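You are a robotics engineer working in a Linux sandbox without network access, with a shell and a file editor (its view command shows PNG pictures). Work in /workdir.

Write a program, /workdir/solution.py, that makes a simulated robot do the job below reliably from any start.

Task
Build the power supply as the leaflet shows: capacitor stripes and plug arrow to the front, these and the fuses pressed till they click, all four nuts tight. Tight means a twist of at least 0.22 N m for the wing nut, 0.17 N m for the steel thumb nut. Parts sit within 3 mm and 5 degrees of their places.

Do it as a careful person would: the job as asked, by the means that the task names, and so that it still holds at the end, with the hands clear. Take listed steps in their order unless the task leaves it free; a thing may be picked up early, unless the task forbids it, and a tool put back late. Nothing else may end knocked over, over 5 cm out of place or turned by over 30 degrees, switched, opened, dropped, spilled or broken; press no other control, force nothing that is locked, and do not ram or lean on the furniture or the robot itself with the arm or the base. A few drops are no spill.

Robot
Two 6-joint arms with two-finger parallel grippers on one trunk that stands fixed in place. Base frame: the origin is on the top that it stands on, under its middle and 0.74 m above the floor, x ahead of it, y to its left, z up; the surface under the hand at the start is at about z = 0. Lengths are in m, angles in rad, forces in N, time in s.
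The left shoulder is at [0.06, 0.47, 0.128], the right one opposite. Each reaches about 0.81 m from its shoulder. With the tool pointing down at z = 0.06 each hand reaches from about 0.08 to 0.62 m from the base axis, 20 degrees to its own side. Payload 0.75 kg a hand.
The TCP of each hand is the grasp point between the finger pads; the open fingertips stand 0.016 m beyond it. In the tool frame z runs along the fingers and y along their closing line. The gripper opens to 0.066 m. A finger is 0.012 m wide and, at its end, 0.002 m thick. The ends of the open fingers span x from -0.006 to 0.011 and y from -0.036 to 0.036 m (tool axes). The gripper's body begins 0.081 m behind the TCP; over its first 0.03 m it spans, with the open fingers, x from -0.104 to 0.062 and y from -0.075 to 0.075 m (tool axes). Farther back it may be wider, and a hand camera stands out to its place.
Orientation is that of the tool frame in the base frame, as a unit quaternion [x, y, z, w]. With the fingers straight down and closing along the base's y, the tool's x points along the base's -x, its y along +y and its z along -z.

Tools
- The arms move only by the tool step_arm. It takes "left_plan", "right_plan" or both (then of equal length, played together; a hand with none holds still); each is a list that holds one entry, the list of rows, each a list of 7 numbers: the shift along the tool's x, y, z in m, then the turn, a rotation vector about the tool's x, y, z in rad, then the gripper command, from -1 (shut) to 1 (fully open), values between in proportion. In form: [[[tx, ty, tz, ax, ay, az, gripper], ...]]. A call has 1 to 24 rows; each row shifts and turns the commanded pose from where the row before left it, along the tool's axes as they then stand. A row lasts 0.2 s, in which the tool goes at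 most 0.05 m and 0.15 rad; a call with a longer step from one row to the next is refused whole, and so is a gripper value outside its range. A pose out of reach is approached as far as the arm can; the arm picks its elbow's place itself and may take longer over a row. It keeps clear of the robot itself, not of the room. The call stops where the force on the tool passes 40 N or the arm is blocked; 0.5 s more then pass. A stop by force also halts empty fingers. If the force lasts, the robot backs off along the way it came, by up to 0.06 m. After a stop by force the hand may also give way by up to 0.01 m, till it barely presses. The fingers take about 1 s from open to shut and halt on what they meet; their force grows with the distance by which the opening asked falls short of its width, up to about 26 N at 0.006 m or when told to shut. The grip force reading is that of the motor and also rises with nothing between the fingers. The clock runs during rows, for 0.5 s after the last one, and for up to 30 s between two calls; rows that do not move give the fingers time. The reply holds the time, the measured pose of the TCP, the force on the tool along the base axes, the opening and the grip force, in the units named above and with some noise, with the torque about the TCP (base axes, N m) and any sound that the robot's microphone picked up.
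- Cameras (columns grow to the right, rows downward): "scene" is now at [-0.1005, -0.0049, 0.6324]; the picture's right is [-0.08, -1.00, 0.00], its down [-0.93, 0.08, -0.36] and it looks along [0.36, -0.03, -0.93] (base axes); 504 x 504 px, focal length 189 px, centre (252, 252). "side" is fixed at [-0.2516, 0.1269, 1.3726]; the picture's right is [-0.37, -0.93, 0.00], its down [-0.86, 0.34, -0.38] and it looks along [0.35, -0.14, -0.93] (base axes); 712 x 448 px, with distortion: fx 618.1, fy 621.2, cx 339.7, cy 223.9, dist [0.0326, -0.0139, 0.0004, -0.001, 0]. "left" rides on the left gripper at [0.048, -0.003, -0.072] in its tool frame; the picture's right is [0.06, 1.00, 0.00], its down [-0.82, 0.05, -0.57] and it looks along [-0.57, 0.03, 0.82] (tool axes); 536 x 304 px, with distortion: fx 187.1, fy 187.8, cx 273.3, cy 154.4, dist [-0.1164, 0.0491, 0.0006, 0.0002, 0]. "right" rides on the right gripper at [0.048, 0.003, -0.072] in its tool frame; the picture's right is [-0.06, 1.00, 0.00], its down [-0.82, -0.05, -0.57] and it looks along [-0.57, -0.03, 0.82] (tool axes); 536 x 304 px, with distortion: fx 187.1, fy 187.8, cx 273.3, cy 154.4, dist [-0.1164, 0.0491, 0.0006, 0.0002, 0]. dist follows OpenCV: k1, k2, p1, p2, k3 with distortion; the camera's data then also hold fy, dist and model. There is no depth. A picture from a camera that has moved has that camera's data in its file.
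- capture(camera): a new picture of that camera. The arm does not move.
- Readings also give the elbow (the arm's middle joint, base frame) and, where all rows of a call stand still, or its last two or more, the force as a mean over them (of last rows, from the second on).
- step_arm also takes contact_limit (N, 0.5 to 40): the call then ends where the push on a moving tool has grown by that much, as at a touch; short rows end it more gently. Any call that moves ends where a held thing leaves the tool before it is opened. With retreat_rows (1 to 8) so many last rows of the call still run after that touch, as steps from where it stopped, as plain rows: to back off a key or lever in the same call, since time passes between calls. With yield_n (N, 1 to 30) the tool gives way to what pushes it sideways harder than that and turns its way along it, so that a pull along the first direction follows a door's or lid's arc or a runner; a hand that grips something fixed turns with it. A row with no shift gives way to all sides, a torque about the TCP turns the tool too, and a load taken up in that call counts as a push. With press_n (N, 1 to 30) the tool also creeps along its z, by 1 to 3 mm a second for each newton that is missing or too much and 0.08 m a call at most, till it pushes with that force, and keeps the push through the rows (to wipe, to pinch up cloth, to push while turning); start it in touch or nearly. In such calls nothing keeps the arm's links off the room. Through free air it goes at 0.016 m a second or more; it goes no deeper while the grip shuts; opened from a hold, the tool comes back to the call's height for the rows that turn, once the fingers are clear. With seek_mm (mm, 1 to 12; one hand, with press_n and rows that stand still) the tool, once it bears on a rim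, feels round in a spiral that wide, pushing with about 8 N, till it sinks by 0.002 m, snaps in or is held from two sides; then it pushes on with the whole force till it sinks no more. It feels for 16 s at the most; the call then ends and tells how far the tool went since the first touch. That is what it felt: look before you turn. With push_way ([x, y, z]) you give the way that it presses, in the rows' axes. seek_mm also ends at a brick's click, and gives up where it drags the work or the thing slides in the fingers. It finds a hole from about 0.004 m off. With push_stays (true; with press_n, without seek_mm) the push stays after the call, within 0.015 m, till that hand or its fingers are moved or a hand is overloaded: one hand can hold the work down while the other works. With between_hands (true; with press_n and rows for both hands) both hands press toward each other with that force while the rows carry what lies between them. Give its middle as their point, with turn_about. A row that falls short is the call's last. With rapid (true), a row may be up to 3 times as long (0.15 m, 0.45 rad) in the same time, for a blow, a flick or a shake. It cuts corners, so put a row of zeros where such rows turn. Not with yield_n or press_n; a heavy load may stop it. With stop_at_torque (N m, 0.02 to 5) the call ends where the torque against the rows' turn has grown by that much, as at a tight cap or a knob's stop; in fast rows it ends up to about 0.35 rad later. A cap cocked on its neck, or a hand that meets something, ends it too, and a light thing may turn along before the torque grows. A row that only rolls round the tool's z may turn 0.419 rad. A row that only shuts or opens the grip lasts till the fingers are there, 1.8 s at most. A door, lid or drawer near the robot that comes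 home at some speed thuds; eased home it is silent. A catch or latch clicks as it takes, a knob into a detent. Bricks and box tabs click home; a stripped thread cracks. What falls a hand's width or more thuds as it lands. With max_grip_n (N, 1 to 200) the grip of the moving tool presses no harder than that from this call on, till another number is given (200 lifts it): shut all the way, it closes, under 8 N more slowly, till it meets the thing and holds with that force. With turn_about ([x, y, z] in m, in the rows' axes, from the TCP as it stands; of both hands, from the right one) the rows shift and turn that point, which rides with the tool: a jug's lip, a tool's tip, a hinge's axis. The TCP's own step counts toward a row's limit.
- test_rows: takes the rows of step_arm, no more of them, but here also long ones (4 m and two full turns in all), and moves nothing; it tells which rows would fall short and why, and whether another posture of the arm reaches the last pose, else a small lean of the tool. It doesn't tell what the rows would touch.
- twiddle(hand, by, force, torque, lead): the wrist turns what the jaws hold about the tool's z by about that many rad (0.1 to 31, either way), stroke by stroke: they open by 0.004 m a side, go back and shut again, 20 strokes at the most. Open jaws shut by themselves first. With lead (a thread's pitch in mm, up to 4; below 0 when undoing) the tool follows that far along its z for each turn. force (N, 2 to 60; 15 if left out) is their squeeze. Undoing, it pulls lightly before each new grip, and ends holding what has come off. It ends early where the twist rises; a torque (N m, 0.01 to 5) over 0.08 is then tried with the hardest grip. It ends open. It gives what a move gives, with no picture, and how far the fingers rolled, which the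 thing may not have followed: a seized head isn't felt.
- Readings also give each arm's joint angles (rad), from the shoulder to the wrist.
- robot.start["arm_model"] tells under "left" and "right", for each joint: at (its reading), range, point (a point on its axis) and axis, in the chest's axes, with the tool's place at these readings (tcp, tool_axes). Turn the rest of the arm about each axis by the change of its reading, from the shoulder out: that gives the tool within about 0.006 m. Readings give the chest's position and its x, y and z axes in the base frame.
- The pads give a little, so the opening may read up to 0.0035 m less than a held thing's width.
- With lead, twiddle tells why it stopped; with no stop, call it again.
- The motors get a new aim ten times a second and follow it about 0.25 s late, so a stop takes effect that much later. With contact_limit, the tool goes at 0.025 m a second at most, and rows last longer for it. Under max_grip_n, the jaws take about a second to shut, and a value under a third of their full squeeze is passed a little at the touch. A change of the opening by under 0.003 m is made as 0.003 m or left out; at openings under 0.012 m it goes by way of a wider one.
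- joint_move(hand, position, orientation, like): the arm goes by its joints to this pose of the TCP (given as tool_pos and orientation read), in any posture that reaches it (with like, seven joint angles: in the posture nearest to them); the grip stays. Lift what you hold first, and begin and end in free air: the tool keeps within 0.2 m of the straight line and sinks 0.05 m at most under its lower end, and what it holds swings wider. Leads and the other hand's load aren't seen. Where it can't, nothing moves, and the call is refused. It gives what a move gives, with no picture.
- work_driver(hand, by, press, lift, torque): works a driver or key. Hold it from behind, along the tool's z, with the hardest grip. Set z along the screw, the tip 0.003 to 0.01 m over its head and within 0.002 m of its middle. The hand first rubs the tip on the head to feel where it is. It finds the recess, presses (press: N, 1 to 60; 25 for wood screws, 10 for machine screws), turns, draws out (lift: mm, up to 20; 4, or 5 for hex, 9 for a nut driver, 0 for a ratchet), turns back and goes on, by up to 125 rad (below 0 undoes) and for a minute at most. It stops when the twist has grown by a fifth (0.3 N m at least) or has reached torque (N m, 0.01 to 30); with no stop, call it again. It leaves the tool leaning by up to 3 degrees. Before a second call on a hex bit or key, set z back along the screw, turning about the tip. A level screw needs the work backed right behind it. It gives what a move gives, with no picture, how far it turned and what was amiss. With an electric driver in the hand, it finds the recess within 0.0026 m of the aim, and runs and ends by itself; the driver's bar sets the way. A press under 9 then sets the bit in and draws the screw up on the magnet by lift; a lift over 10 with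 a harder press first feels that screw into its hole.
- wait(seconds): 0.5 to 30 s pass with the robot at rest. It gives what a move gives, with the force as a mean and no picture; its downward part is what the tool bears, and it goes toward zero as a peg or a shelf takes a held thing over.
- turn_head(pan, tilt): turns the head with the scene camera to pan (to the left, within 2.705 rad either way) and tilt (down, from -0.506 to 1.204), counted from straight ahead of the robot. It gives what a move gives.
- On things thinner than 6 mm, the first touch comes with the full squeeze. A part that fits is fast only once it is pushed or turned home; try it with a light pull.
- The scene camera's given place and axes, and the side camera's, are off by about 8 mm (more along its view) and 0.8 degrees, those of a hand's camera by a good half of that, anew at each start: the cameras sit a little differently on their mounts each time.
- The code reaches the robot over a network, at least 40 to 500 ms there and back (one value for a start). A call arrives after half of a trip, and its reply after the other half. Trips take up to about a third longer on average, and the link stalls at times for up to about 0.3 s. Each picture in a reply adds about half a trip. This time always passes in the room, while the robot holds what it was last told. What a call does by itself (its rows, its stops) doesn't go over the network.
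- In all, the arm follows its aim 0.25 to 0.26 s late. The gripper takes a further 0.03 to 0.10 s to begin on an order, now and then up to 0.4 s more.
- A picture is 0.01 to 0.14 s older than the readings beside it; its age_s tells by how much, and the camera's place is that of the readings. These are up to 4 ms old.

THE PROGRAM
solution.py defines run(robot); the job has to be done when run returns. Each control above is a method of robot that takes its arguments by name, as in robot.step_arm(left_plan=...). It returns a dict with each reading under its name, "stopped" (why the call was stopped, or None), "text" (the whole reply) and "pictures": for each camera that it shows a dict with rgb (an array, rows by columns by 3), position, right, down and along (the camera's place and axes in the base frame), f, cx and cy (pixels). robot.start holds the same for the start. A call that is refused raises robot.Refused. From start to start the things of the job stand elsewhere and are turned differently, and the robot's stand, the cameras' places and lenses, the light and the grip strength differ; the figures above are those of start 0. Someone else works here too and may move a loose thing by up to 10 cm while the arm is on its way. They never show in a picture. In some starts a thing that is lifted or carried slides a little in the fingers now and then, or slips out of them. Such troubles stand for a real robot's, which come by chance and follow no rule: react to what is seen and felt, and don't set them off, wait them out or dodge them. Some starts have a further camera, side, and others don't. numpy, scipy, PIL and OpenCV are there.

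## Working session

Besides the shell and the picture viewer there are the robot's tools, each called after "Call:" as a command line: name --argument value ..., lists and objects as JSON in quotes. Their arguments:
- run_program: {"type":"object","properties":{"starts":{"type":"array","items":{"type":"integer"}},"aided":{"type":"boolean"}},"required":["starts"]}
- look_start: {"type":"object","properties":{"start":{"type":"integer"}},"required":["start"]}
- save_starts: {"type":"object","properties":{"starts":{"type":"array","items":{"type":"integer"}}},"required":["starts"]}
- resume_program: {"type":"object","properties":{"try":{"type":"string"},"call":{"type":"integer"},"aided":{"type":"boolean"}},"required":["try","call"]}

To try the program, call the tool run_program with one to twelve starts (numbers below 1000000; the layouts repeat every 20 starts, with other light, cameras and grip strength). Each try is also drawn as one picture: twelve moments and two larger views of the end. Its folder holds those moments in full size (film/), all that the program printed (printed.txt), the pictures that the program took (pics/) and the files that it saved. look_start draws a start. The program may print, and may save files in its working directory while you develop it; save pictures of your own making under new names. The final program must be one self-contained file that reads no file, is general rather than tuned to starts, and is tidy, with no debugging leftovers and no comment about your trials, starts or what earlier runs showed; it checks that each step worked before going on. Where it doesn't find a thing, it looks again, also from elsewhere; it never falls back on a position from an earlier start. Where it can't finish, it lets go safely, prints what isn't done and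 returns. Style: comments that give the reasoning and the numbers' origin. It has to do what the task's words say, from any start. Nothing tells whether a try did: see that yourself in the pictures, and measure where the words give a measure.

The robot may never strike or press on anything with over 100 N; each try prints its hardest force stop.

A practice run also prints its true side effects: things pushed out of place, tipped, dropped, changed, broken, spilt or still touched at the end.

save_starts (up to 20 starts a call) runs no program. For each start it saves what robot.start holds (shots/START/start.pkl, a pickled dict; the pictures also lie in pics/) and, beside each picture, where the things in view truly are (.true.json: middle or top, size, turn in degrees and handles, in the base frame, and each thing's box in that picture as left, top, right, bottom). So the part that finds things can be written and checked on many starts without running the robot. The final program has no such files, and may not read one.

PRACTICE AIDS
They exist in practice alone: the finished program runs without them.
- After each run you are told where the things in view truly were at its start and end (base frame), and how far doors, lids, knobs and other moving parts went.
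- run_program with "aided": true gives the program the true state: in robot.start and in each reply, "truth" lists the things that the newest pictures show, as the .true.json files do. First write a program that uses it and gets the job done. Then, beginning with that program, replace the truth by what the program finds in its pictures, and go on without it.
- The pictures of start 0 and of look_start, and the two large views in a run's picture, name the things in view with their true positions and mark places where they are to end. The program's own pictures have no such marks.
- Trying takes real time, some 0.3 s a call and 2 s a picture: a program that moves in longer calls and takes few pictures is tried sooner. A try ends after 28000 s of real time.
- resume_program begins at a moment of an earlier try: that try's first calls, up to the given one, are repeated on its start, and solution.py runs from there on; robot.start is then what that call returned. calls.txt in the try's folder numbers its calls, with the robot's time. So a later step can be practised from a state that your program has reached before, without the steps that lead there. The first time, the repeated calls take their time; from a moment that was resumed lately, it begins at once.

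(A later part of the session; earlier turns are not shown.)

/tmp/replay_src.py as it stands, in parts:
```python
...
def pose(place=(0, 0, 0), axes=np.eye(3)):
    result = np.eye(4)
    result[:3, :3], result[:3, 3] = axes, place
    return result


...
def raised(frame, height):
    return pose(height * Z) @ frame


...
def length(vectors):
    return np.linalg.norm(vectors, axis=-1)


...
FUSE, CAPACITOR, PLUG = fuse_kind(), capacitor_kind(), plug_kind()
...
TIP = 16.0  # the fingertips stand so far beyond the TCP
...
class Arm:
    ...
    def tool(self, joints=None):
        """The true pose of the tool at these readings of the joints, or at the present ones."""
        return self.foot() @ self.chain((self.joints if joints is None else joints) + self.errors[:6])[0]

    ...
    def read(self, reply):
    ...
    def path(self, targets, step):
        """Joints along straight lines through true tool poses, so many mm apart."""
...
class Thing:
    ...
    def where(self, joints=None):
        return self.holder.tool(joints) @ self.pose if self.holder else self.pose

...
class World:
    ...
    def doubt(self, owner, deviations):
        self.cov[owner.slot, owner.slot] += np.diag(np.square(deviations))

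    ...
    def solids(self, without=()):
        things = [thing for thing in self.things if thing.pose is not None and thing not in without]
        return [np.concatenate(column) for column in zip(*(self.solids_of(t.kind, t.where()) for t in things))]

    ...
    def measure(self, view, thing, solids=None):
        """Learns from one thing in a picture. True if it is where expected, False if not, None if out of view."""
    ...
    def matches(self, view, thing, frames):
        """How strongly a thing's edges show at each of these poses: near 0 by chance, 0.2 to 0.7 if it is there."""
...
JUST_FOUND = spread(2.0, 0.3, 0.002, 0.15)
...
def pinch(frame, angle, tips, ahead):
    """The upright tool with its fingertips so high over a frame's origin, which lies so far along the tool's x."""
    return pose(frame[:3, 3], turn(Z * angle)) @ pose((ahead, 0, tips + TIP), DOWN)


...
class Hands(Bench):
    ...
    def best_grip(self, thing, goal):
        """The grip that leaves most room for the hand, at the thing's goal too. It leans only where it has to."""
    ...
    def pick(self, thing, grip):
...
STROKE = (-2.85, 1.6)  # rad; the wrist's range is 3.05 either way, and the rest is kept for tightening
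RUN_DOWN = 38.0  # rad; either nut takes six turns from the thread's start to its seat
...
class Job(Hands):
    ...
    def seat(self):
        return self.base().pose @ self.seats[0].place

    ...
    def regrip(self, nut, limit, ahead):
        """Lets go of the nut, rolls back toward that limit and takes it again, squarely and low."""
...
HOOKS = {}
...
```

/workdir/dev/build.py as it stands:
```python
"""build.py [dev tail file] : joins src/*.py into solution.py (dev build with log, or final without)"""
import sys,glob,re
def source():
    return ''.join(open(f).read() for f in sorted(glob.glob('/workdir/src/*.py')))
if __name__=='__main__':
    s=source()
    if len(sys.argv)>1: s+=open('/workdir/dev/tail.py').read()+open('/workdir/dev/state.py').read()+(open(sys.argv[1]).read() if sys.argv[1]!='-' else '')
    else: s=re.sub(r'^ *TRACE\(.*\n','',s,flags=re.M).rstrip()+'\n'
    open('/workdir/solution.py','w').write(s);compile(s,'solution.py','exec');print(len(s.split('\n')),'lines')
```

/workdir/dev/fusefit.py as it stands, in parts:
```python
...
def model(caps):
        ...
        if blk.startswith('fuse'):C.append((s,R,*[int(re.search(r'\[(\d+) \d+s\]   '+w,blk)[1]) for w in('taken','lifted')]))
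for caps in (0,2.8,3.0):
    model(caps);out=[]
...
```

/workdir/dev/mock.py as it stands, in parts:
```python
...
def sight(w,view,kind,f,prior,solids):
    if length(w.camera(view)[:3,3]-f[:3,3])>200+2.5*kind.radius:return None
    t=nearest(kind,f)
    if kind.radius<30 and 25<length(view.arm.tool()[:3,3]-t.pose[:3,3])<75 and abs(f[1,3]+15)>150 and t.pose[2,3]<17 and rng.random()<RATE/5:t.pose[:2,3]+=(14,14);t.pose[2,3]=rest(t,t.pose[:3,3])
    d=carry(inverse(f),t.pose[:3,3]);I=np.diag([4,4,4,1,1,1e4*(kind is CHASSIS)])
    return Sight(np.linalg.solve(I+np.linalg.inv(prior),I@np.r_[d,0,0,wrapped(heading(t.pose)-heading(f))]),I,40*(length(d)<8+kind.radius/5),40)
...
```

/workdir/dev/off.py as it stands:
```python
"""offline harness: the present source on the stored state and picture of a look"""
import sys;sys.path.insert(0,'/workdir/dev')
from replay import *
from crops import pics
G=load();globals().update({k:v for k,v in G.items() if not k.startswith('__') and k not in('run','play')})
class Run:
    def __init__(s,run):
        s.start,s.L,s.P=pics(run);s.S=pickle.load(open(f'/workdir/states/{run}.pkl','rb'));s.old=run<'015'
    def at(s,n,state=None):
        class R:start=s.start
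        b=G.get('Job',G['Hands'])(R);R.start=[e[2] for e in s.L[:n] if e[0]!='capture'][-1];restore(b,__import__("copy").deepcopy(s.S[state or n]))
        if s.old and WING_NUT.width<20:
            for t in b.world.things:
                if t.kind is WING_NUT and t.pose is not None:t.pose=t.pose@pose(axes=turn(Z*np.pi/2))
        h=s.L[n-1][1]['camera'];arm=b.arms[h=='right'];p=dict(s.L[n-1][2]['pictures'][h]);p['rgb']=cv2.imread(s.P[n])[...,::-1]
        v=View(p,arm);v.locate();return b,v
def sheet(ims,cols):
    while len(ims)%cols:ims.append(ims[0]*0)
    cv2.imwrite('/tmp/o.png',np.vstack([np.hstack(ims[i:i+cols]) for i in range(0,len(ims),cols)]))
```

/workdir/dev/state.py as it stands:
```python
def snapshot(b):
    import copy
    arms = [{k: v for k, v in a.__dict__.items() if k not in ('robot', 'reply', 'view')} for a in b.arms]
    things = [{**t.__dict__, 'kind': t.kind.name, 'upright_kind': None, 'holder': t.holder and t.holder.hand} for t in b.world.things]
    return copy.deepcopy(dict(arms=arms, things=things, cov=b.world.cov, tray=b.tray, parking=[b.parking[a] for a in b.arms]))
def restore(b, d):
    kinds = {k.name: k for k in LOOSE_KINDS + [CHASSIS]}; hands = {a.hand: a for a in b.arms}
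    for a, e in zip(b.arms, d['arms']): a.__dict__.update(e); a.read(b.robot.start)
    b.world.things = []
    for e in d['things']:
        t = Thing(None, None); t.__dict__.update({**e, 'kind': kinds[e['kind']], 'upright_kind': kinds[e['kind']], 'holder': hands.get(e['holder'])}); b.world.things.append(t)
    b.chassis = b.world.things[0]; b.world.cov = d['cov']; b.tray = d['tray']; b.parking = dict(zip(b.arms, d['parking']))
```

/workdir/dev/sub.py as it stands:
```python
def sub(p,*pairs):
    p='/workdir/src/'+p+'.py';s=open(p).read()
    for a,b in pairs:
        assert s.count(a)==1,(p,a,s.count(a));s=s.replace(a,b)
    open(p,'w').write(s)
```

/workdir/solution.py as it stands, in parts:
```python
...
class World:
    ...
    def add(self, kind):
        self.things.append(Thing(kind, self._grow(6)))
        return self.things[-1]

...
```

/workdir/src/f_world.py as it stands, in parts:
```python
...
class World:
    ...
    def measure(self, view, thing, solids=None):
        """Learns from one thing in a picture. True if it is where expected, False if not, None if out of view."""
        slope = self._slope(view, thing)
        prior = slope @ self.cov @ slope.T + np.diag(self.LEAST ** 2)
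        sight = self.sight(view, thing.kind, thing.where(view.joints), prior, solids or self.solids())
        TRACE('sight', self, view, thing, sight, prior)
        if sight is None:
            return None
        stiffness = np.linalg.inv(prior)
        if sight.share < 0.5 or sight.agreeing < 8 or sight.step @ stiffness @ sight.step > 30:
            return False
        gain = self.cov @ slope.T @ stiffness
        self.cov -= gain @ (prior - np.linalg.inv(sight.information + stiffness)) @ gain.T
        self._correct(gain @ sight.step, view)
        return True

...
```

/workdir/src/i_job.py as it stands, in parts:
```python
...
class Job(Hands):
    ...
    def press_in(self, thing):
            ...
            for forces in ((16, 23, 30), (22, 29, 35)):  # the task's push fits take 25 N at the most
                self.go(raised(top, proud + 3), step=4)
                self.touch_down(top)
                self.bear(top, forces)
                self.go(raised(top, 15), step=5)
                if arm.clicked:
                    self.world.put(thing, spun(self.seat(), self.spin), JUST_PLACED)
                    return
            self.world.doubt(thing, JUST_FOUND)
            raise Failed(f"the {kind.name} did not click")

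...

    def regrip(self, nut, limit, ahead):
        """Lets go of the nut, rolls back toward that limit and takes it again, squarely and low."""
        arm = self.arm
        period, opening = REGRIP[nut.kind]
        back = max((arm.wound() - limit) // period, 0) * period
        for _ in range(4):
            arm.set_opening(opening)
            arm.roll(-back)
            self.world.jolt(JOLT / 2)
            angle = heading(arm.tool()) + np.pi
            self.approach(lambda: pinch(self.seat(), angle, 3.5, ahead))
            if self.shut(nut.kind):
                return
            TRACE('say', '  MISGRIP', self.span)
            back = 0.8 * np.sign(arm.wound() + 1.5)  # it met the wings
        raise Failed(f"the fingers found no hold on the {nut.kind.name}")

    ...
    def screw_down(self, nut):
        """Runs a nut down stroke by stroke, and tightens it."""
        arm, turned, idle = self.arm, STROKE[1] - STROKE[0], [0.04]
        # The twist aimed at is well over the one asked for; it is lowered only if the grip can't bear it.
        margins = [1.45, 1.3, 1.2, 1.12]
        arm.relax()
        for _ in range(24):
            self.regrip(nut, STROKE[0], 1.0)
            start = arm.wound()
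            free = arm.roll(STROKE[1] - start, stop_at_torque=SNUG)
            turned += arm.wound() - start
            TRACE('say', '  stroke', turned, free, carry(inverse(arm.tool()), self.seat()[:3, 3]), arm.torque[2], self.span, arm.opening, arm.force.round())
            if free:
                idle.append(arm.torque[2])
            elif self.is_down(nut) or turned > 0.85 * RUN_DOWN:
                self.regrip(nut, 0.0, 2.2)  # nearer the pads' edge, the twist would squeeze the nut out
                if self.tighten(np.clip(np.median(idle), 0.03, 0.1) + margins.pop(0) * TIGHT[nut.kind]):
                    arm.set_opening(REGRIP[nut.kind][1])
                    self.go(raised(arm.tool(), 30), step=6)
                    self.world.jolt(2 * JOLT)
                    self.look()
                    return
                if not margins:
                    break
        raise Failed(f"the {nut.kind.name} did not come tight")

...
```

```bash
cd /workdir && export OMP_NUM_THREADS=1 OPENBLAS_NUM_THREADS=1 && cat > /tmp/t.py <<'E'
exec(open('/workdir/dev/fusefit.py').read().split('C=[]')[0])
H=[];K=[];LF=[]
for s in range(87,99):
    R=Run(f'029_start{s}')
    for blk in open(f'/workdir/runs/029_start{s}/said.txt').read().split('===== ')[1:]:
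        if blk.startswith('fuse'):
            H+=[(s,R,int(n)) for n in re.findall(r'\[(\d+) \d+s\]   height',blk)[:4]]
            K+=[(s,R,int(n)) for n in re.findall(r'\[(\d+) \d+s\]   confirm',blk)[:2]]
            LF+=[(s,R,int(n)) for n in re.findall(r'\[(\d+) \d+s\]   left',blk)[:1]]
for caps in (0,2.8):
    model(caps);out=[];con=[];lf=[]
    for s,R,n in H:
        b,v=R.at(n);t=next(t for t in b.world.things if t.holder);b.view=v
        tips=t.pose[2,3]-TIP;ov=t.kind.solids[-1,[2,5]].sum()-tips;h=np.arange(max(5,tips//2),min(1.5-ov,-1),-.5)
        sc=b.world.matches(v,t,[raised(t.where(v.joints),x) for x in h]);out.append(((sc-.16*np.minimum(abs(h)/2,1))[abs(h)>.7].max()-(sc-.16*np.minimum(abs(h)/2,1))[abs(h)<.7].max()))
    for s,R,n in K:
        b,v=R.at(n);t=min([t for t in b.world.things if t.kind is FUSE],key=lambda t:length(t.where()[:3,3]-v.arm.tool()[:3,3]))
        HOOKS['sight']=lambda w,v,t,s,p:con.append([s.share,w.matches(v,t,[t.pose])[0]]);b.world.measure(v,t)
    for s,R,n in LF:
        b,v=R.at(n);t=min([t for t in b.world.things if t.kind is FUSE],key=lambda t:length(t.where()[:3,3]-v.arm.tool()[:3,3]))
        sc=b.world.matches(v,t,[raised(t.pose,x) for x in np.arange(-2,9)]);lf.append(sc[5:].max()-sc[:5].max())
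    print(caps,'false slide margins',np.sort(out)[-8:],'confirm',np.min(con,0),np.mean(con,0),'left',np.sort(lf)[-4:])
E
python3 /tmp/t.py; cat dev/surv.py | cut -c1-250
```

```text
0 false slide margins [-0.03 -0.03 -0.02 -0.02 -0.02 -0.01 -0.    0.01] confirm [0.62 0.18] [0.76 0.35] left [-0.02 -0.02 -0.02 -0.01]
2.8 false slide margins [-0.05 -0.04 -0.04 -0.02 -0.02 -0.    0.    0.01] confirm [0.5  0.23] [0.68 0.34] left [-0.02 -0.02 -0.02 -0.02]
"""surv.py RUN...: the present survey on a try's first pictures, against the true layout"""
import sys,os,time;sys.path.insert(0,'/workdir/dev')
from off import *
TRUE={'board':[(307,-330,15,0)],'transformer':[(203,153,5),(203,240,5)],'pad':[(327,153,14),(327,235,14)],'clamp disc':[(210,323,14),(320,323,14)],'plug':[(215,-323,5,-15)],'thumb nut':[(185,-173,5),(185,-227,5)],'capacitor':[(337,-173,5,35),(337,-22
def surveyed(run):
    if run<"015":del SURVEY[10:]
    s,L,P=pics(run);caps=sorted(P)
    class R:
        start=s
        def capture(camera):
            n=[c for c in caps if L[c-1][1]['camera']==camera][0];caps.remove(n);o=L[n-1][2];o['pictures'][camera]['rgb']=cv2.imread(P[n])[...,::-1]
            b.arms[camera=='right'].read([e[2] for e in L[:n] if e[0]!='capture'][-1]);return o
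    Arm.follow=lambda *a,**k:True
    b=Bench(R);b.survey();return b
if __name__=='__main__':
  for run in sys.argv[1:]:
    if os.environ.get('K'):HOOKS['candidate']=lambda k,score,share,f:k.name in os.environ['K'] and (share>.3 or score>.7) and print('  ',k.name,round(score,2),round(share,2),f[:3,3].round(),np.degrees(heading(f)).round())
    t0=time.time();b=surveyed(run);W=pose((266,-15,14))@inverse(b.chassis.pose);print(run,round(time.time()-t0),'s',end=' ')
    for t in b.world.things[1:]:
        if t.pose is None:print(t.kind.name,'MISSING',end='; ');continue
        F=W@t.pose;q=min(TRUE[t.kind.name],key=lambda q:length(F[:3,3]-q[:3]));a=wrapped(np.degrees(heading(F))-q[3],np.degrees(t.kind.period)) if len(q)>3 else 0
        if length(F[:3,3]-q[:3])>1.6 or abs(a)>3:print(t.kind.name,F[:3,3]-q[:3],round(a),end='; ')
    print()
```

```bash
cd /workdir && export OMP_NUM_THREADS=1 OPENBLAS_NUM_THREADS=1 && cat > /tmp/t.py <<'E'
exec(open('/workdir/dev/fusefit.py').read().split('for caps in')[0])
model(0)
for dx in (-1.5,0,1.5):
  row=[]
  for s,R,n1,n2 in C:
    for n in (n1,n2):
            b,v=R.at(n1);t=next(t for t in b.world.things if t.holder);x0=t.pose[0,3]-1.5*(s==89 and n1>600);t.pose[0,3]=x0+dx
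            v2=R.at(n)[1];v2.arm=v.arm
            HOOKS['sight']=lambda w,v,t,s,p:row.append((s.agreeing,s.expected,dx+(t.pose[:3,:3]@s.step[:3])[0]))
            b.world.measure(v2,t)
  r=np.array(row);print(dx);print(' '.join('%d/%d:%.1f'%tuple(x) for x in r[r[:,0]<8]));print(' '.join('%.1f'%x for x in r[r[:,0]>=8,2]))
E
python3 /tmp/t.py
```

```text
-1.5
5/14:-0.2 6/15:0.1 7/12:-0.2 7/12:-0.6 6/13:-0.6 7/14:-0.5 4/13:-0.6 6/13:-0.2 5/12:-0.8 5/13:-0.8 5/13:-1.0
-0.5 -0.6 -0.1 -0.9 -1.0 0.1 -1.2 -1.2 -0.5 -0.6 -0.2 -0.5 -0.6 -0.6 -0.5 -0.6 -0.7 0.0 -0.1 -0.5 -0.7 0.1 -0.0 -0.1 -0.7 -0.6 -0.7 -0.4 -0.4 -0.6 -0.8 -0.1 -0.1 -0.8 -0.8 -0.1 -0.1
0
7/13:0.1 6/11:-0.0 7/11:-0.4 6/12:-0.4 7/13:0.1 5/13:0.0 7/12:0.1 7/11:-0.2 6/13:-0.5 7/12:-0.1 6/12:-0.1
-0.2 -0.2 0.1 -0.7 -0.8 0.3 0.3 -1.0 -1.0 -0.2 -0.2 -0.0 -0.4 -0.5 -0.4 -0.4 -0.4 -0.4 0.3 0.3 -0.2 -0.4 0.3 0.3 0.1 -0.3 -0.4 -0.3 -0.1 -0.2 -0.4 0.1 0.1 -0.4 -0.3 0.1 0.1
1.5
6/14:0.4 4/14:0.3 7/15:1.5 4/18:1.4 7/14:0.1 7/14:1.3 6/11:0.2 7/12:-0.2 5/11:-0.2 4/12:-0.0 5/14:0.0 3/14:0.3 5/12:0.4 7/11:-0.0 7/12:0.1 6/12:1.2 7/12:0.1 5/13:-0.1 7/11:-0.0 6/12:0.2 4/14:1.1
0.0 -0.1 0.3 -0.4 0.5 0.6 0.1 -0.2 1.2 -0.2 -0.2 0.5 0.5 -0.0 -0.1 0.3 0.5 0.6 0.3 -0.1 0.1 -0.2 0.3 0.3 -0.0 0.3 0.3
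```

```bash
cd /workdir && export OMP_NUM_THREADS=1 OPENBLAS_NUM_THREADS=1 && python3 - <<'E'
import sys;sys.path.insert(0,'dev')
from sub import sub
sub('f_world',("""        if sight.share < 0.5 or sight.agreeing < 8 or sight.step @ stiffness @ sight.step > 30:
""","""        # Of a held fuse little more than its two ends shows, and these are what matters.
        least = 4 if thing.holder and thing.kind is FUSE else max(8, sight.expected / 2)
        if sight.agreeing < least or sight.step @ stiffness @ sight.step > 30:
"""))
sub('i_job',("""            self.world.doubt(thing, JUST_FOUND)
""","""            # It may have jammed aslant, so it is taken out, to be laid down and taken anew.
            self.world.doubt(thing, JUST_FOUND)
            self.pick(thing, self.best_grip(thing, self.seat()))
"""),
('''    def regrip(self, nut, limit, ahead):
        """Lets go of the nut, rolls back toward that limit and takes it again, squarely and low."""
''','''    def regrip(self, nut, limit, ahead, height=0.0):
        """Lets go of the nut, which is so high over its seat, rolls back toward that limit and takes it again."""
'''),
("pinch(self.seat(), angle, 3.5, ahead))","pinch(self.seat(), angle, height + 3.5, ahead))"),
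("""            self.regrip(nut, STROKE[0], 1.0)
""","""            # The fingertips keep clear of the seat while they can; the finer thread sinks 1 mm in 8 rad.
            self.regrip(nut, STROKE[0], 1.0, np.clip((RUN_DOWN - turned) / 8, 0, 1.5))
"""))
E
sed -i 's/for caps in (0,2.8,3.0)/for caps in (0,)/' dev/fusefit.py; python3 dev/fusefit.py; python3 dev/mock.py 1 0; for s in 87 88 89 90 91 92 93 94 95 96 97 98; do echo -n "$s snaps $(grep -c 'heard: snap' runs/029_start$s/said.txt) other: $(grep 'heard' runs/029_start$s/said.txt | grep -v snap | tr '\n' ' ') tight: "; awk '/tighten/{l=$0;n++} /=====/{if(l!=""){split(l,a,/[][]/);printf "%d[%s] ",n,a[4]};l="";n=0} END{print ""}' runs/029_start$s/said.txt; done
```

```text
0 accepted [2.   2.   1.96] none [0 0 0] mean [-0.43 -0.19  0.09] sd [0.33 0.32 0.39]
The power supply is built.
end 640 1079.8000000000516 16
87 snaps 5 other:  tight: 9[0.41 0.33 0.34] 5[0.43 0.4  0.4 ] 3[0.36 0.3  0.32] 4[0.41 0.34 0.24] 
88 snaps 5 other:  tight: 4[0.41 0.35 0.34] 5[0.42 0.41 0.34] 3[0.42 0.31 0.31] 3[0.3  0.28 0.27] 
89 snaps 5 other:  tight: 11[0.48 0.45 0.45] 9[0.53 0.46 0.36] 3[0.39 0.32 0.34] 3[0.38 0.32 0.33] 
90 snaps 5 other:  tight: 11[0.42 0.4  0.38] 9[0.4  0.38 0.38] 4[0.43 0.37 0.33] 3[0.4  0.37 0.34] 
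91 snaps 5 other:  tight: 5[0.47 0.43 0.4 ] 9[0.43 0.4  0.33] 3[0.37 0.3  0.25] 3[0.4  0.34 0.26] 
92 snaps 5 other:  tight: 5[0.42 0.39 0.32] 3[0.41 0.35 0.31] 3[0.32 0.33 0.27] 12[0.36 0.31 0.3 ] 
93 snaps 5 other:  tight: 4[0.43 0.39 0.31] 9[0.46 0.41 0.35] 5[0.36 0.32 0.28] 3[0.35 0.31 0.29] 
94 snaps 5 other:  tight: 8[0.46 0.39 0.35] 8[0.41 0.37 0.35] 2[0.36 0.29 0.24] 2[0.32 0.28 0.27] 
95 snaps 5 other:  tight: 12[0.51 0.42 0.41] 8[0.46 0.4  0.34] 2[0.34 0.27 0.22] 4[0.46 0.39 0.33] 
96 snaps 5 other:  tight: 6[0.48 0.34 0.24] 4[0.42 0.36 0.31] 12[0.32 0.26 0.3 ] 11[0.38 0.29 0.25] 
97 snaps 5 other:  tight: 6[0.41 0.43 0.39] 5[0.44 0.42 0.41] 3[0.41 0.33 0.32] 2[0.34 0.35 0.25] 
98 snaps 5 other:  tight: 3[0.38 0.42 0.32] 9[0.44 0.39 0.33] 4[0.42 0.37 0.28] 3[0.35 0.28 0.25] 
```

View /workdir/runs/029_start92/film.png

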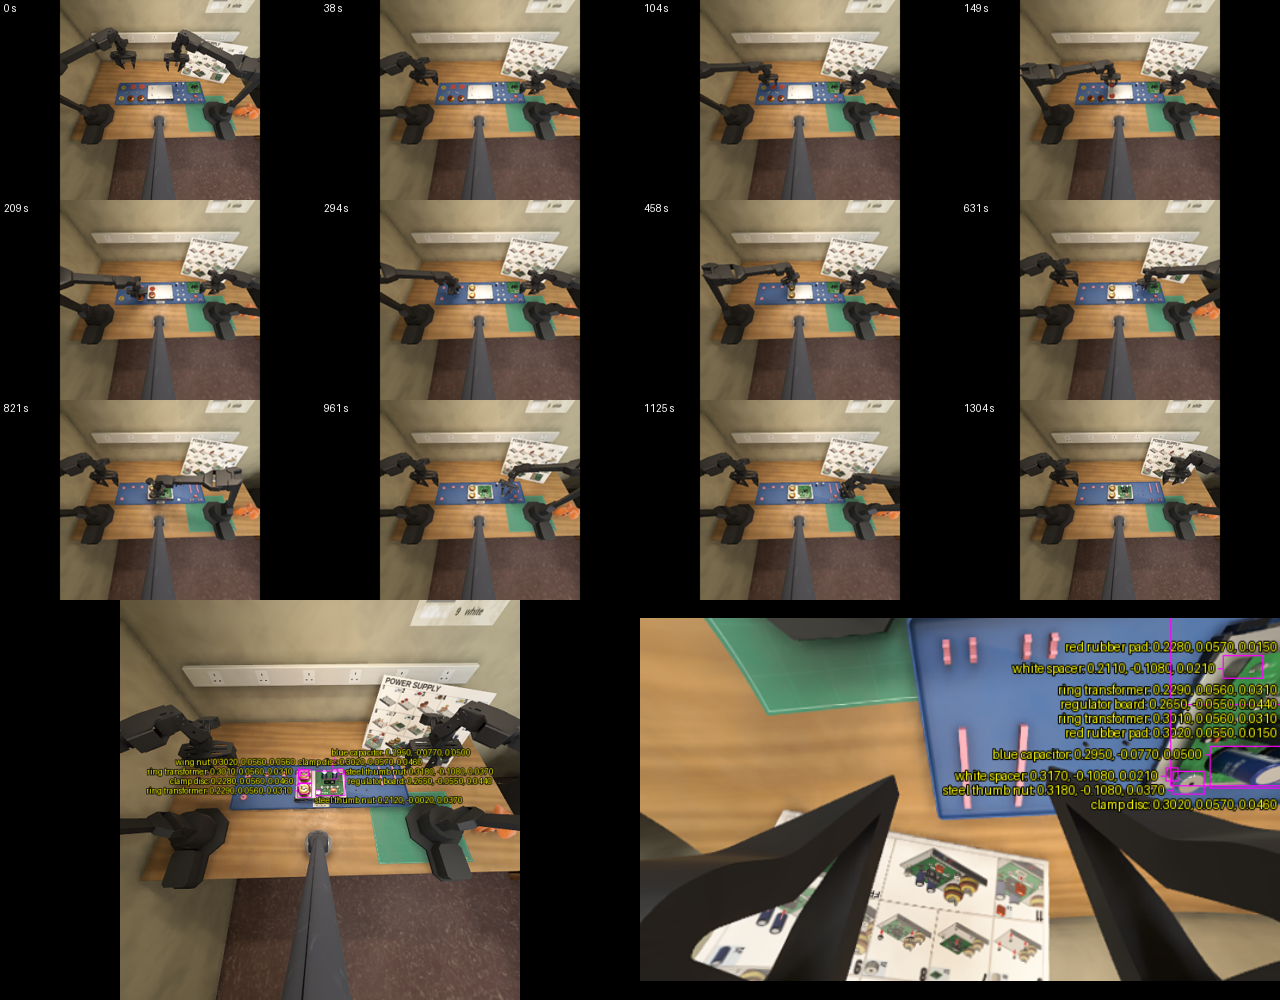

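```bash
cd /workdir && python3 dev/build.py && awk 'length>120{print FILENAME": "FNR}' solution.py; grep -n "TRACE\|traceback\|open(\|pickle\|truth" solution.py; python3 -m pyflakes solution.py 2>&1 | head; python3 - <<'E'
import ast,re,collections
s=open('/workdir/solution.py').read();t=ast.parse(s)
loads=collections.Counter();stores=set()
for n in ast.walk(t):
    if isinstance(n,ast.Name):(loads.update([n.id]) if isinstance(n.ctx,ast.Load) else stores.add(n.id))
    elif isinstance(n,ast.Attribute):(loads.update([n.attr]) if isinstance(n.ctx,ast.Load) else stores.add(n.attr))
    elif isinstance(n,(ast.FunctionDef,ast.ClassDef)):stores.add(n.name)
print('never read',[x for x in stores if not loads[x]])
for f in ast.walk(t):
    if isinstance(f,ast.FunctionDef):
        L={n.id for n in ast.walk(f) if isinstance(n,ast.Name) and isinstance(n.ctx,ast.Load)}
        S={n.id for n in ast.walk(f) if isinstance(n,ast.Name) and isinstance(n.ctx,ast.Store)}|{a.arg for a in f.args.args}
        u=S-L-{'_','self'}
        if u:print(f.name,u)
print(re.findall(r'.*\b(?:trial|tries|start \d|run \d|earlier|debug)\b.*',s))
E
wc solution.py
```

```text
1929 lines
python3.13: No module named pyflakes
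never read ['_']
[]
 1928 12665 98204 solution.py
```

```bash
cd /workdir && cp solution.py keep/solution_030.py && cp -r src keep/src_030
```

```text
(no output)
```

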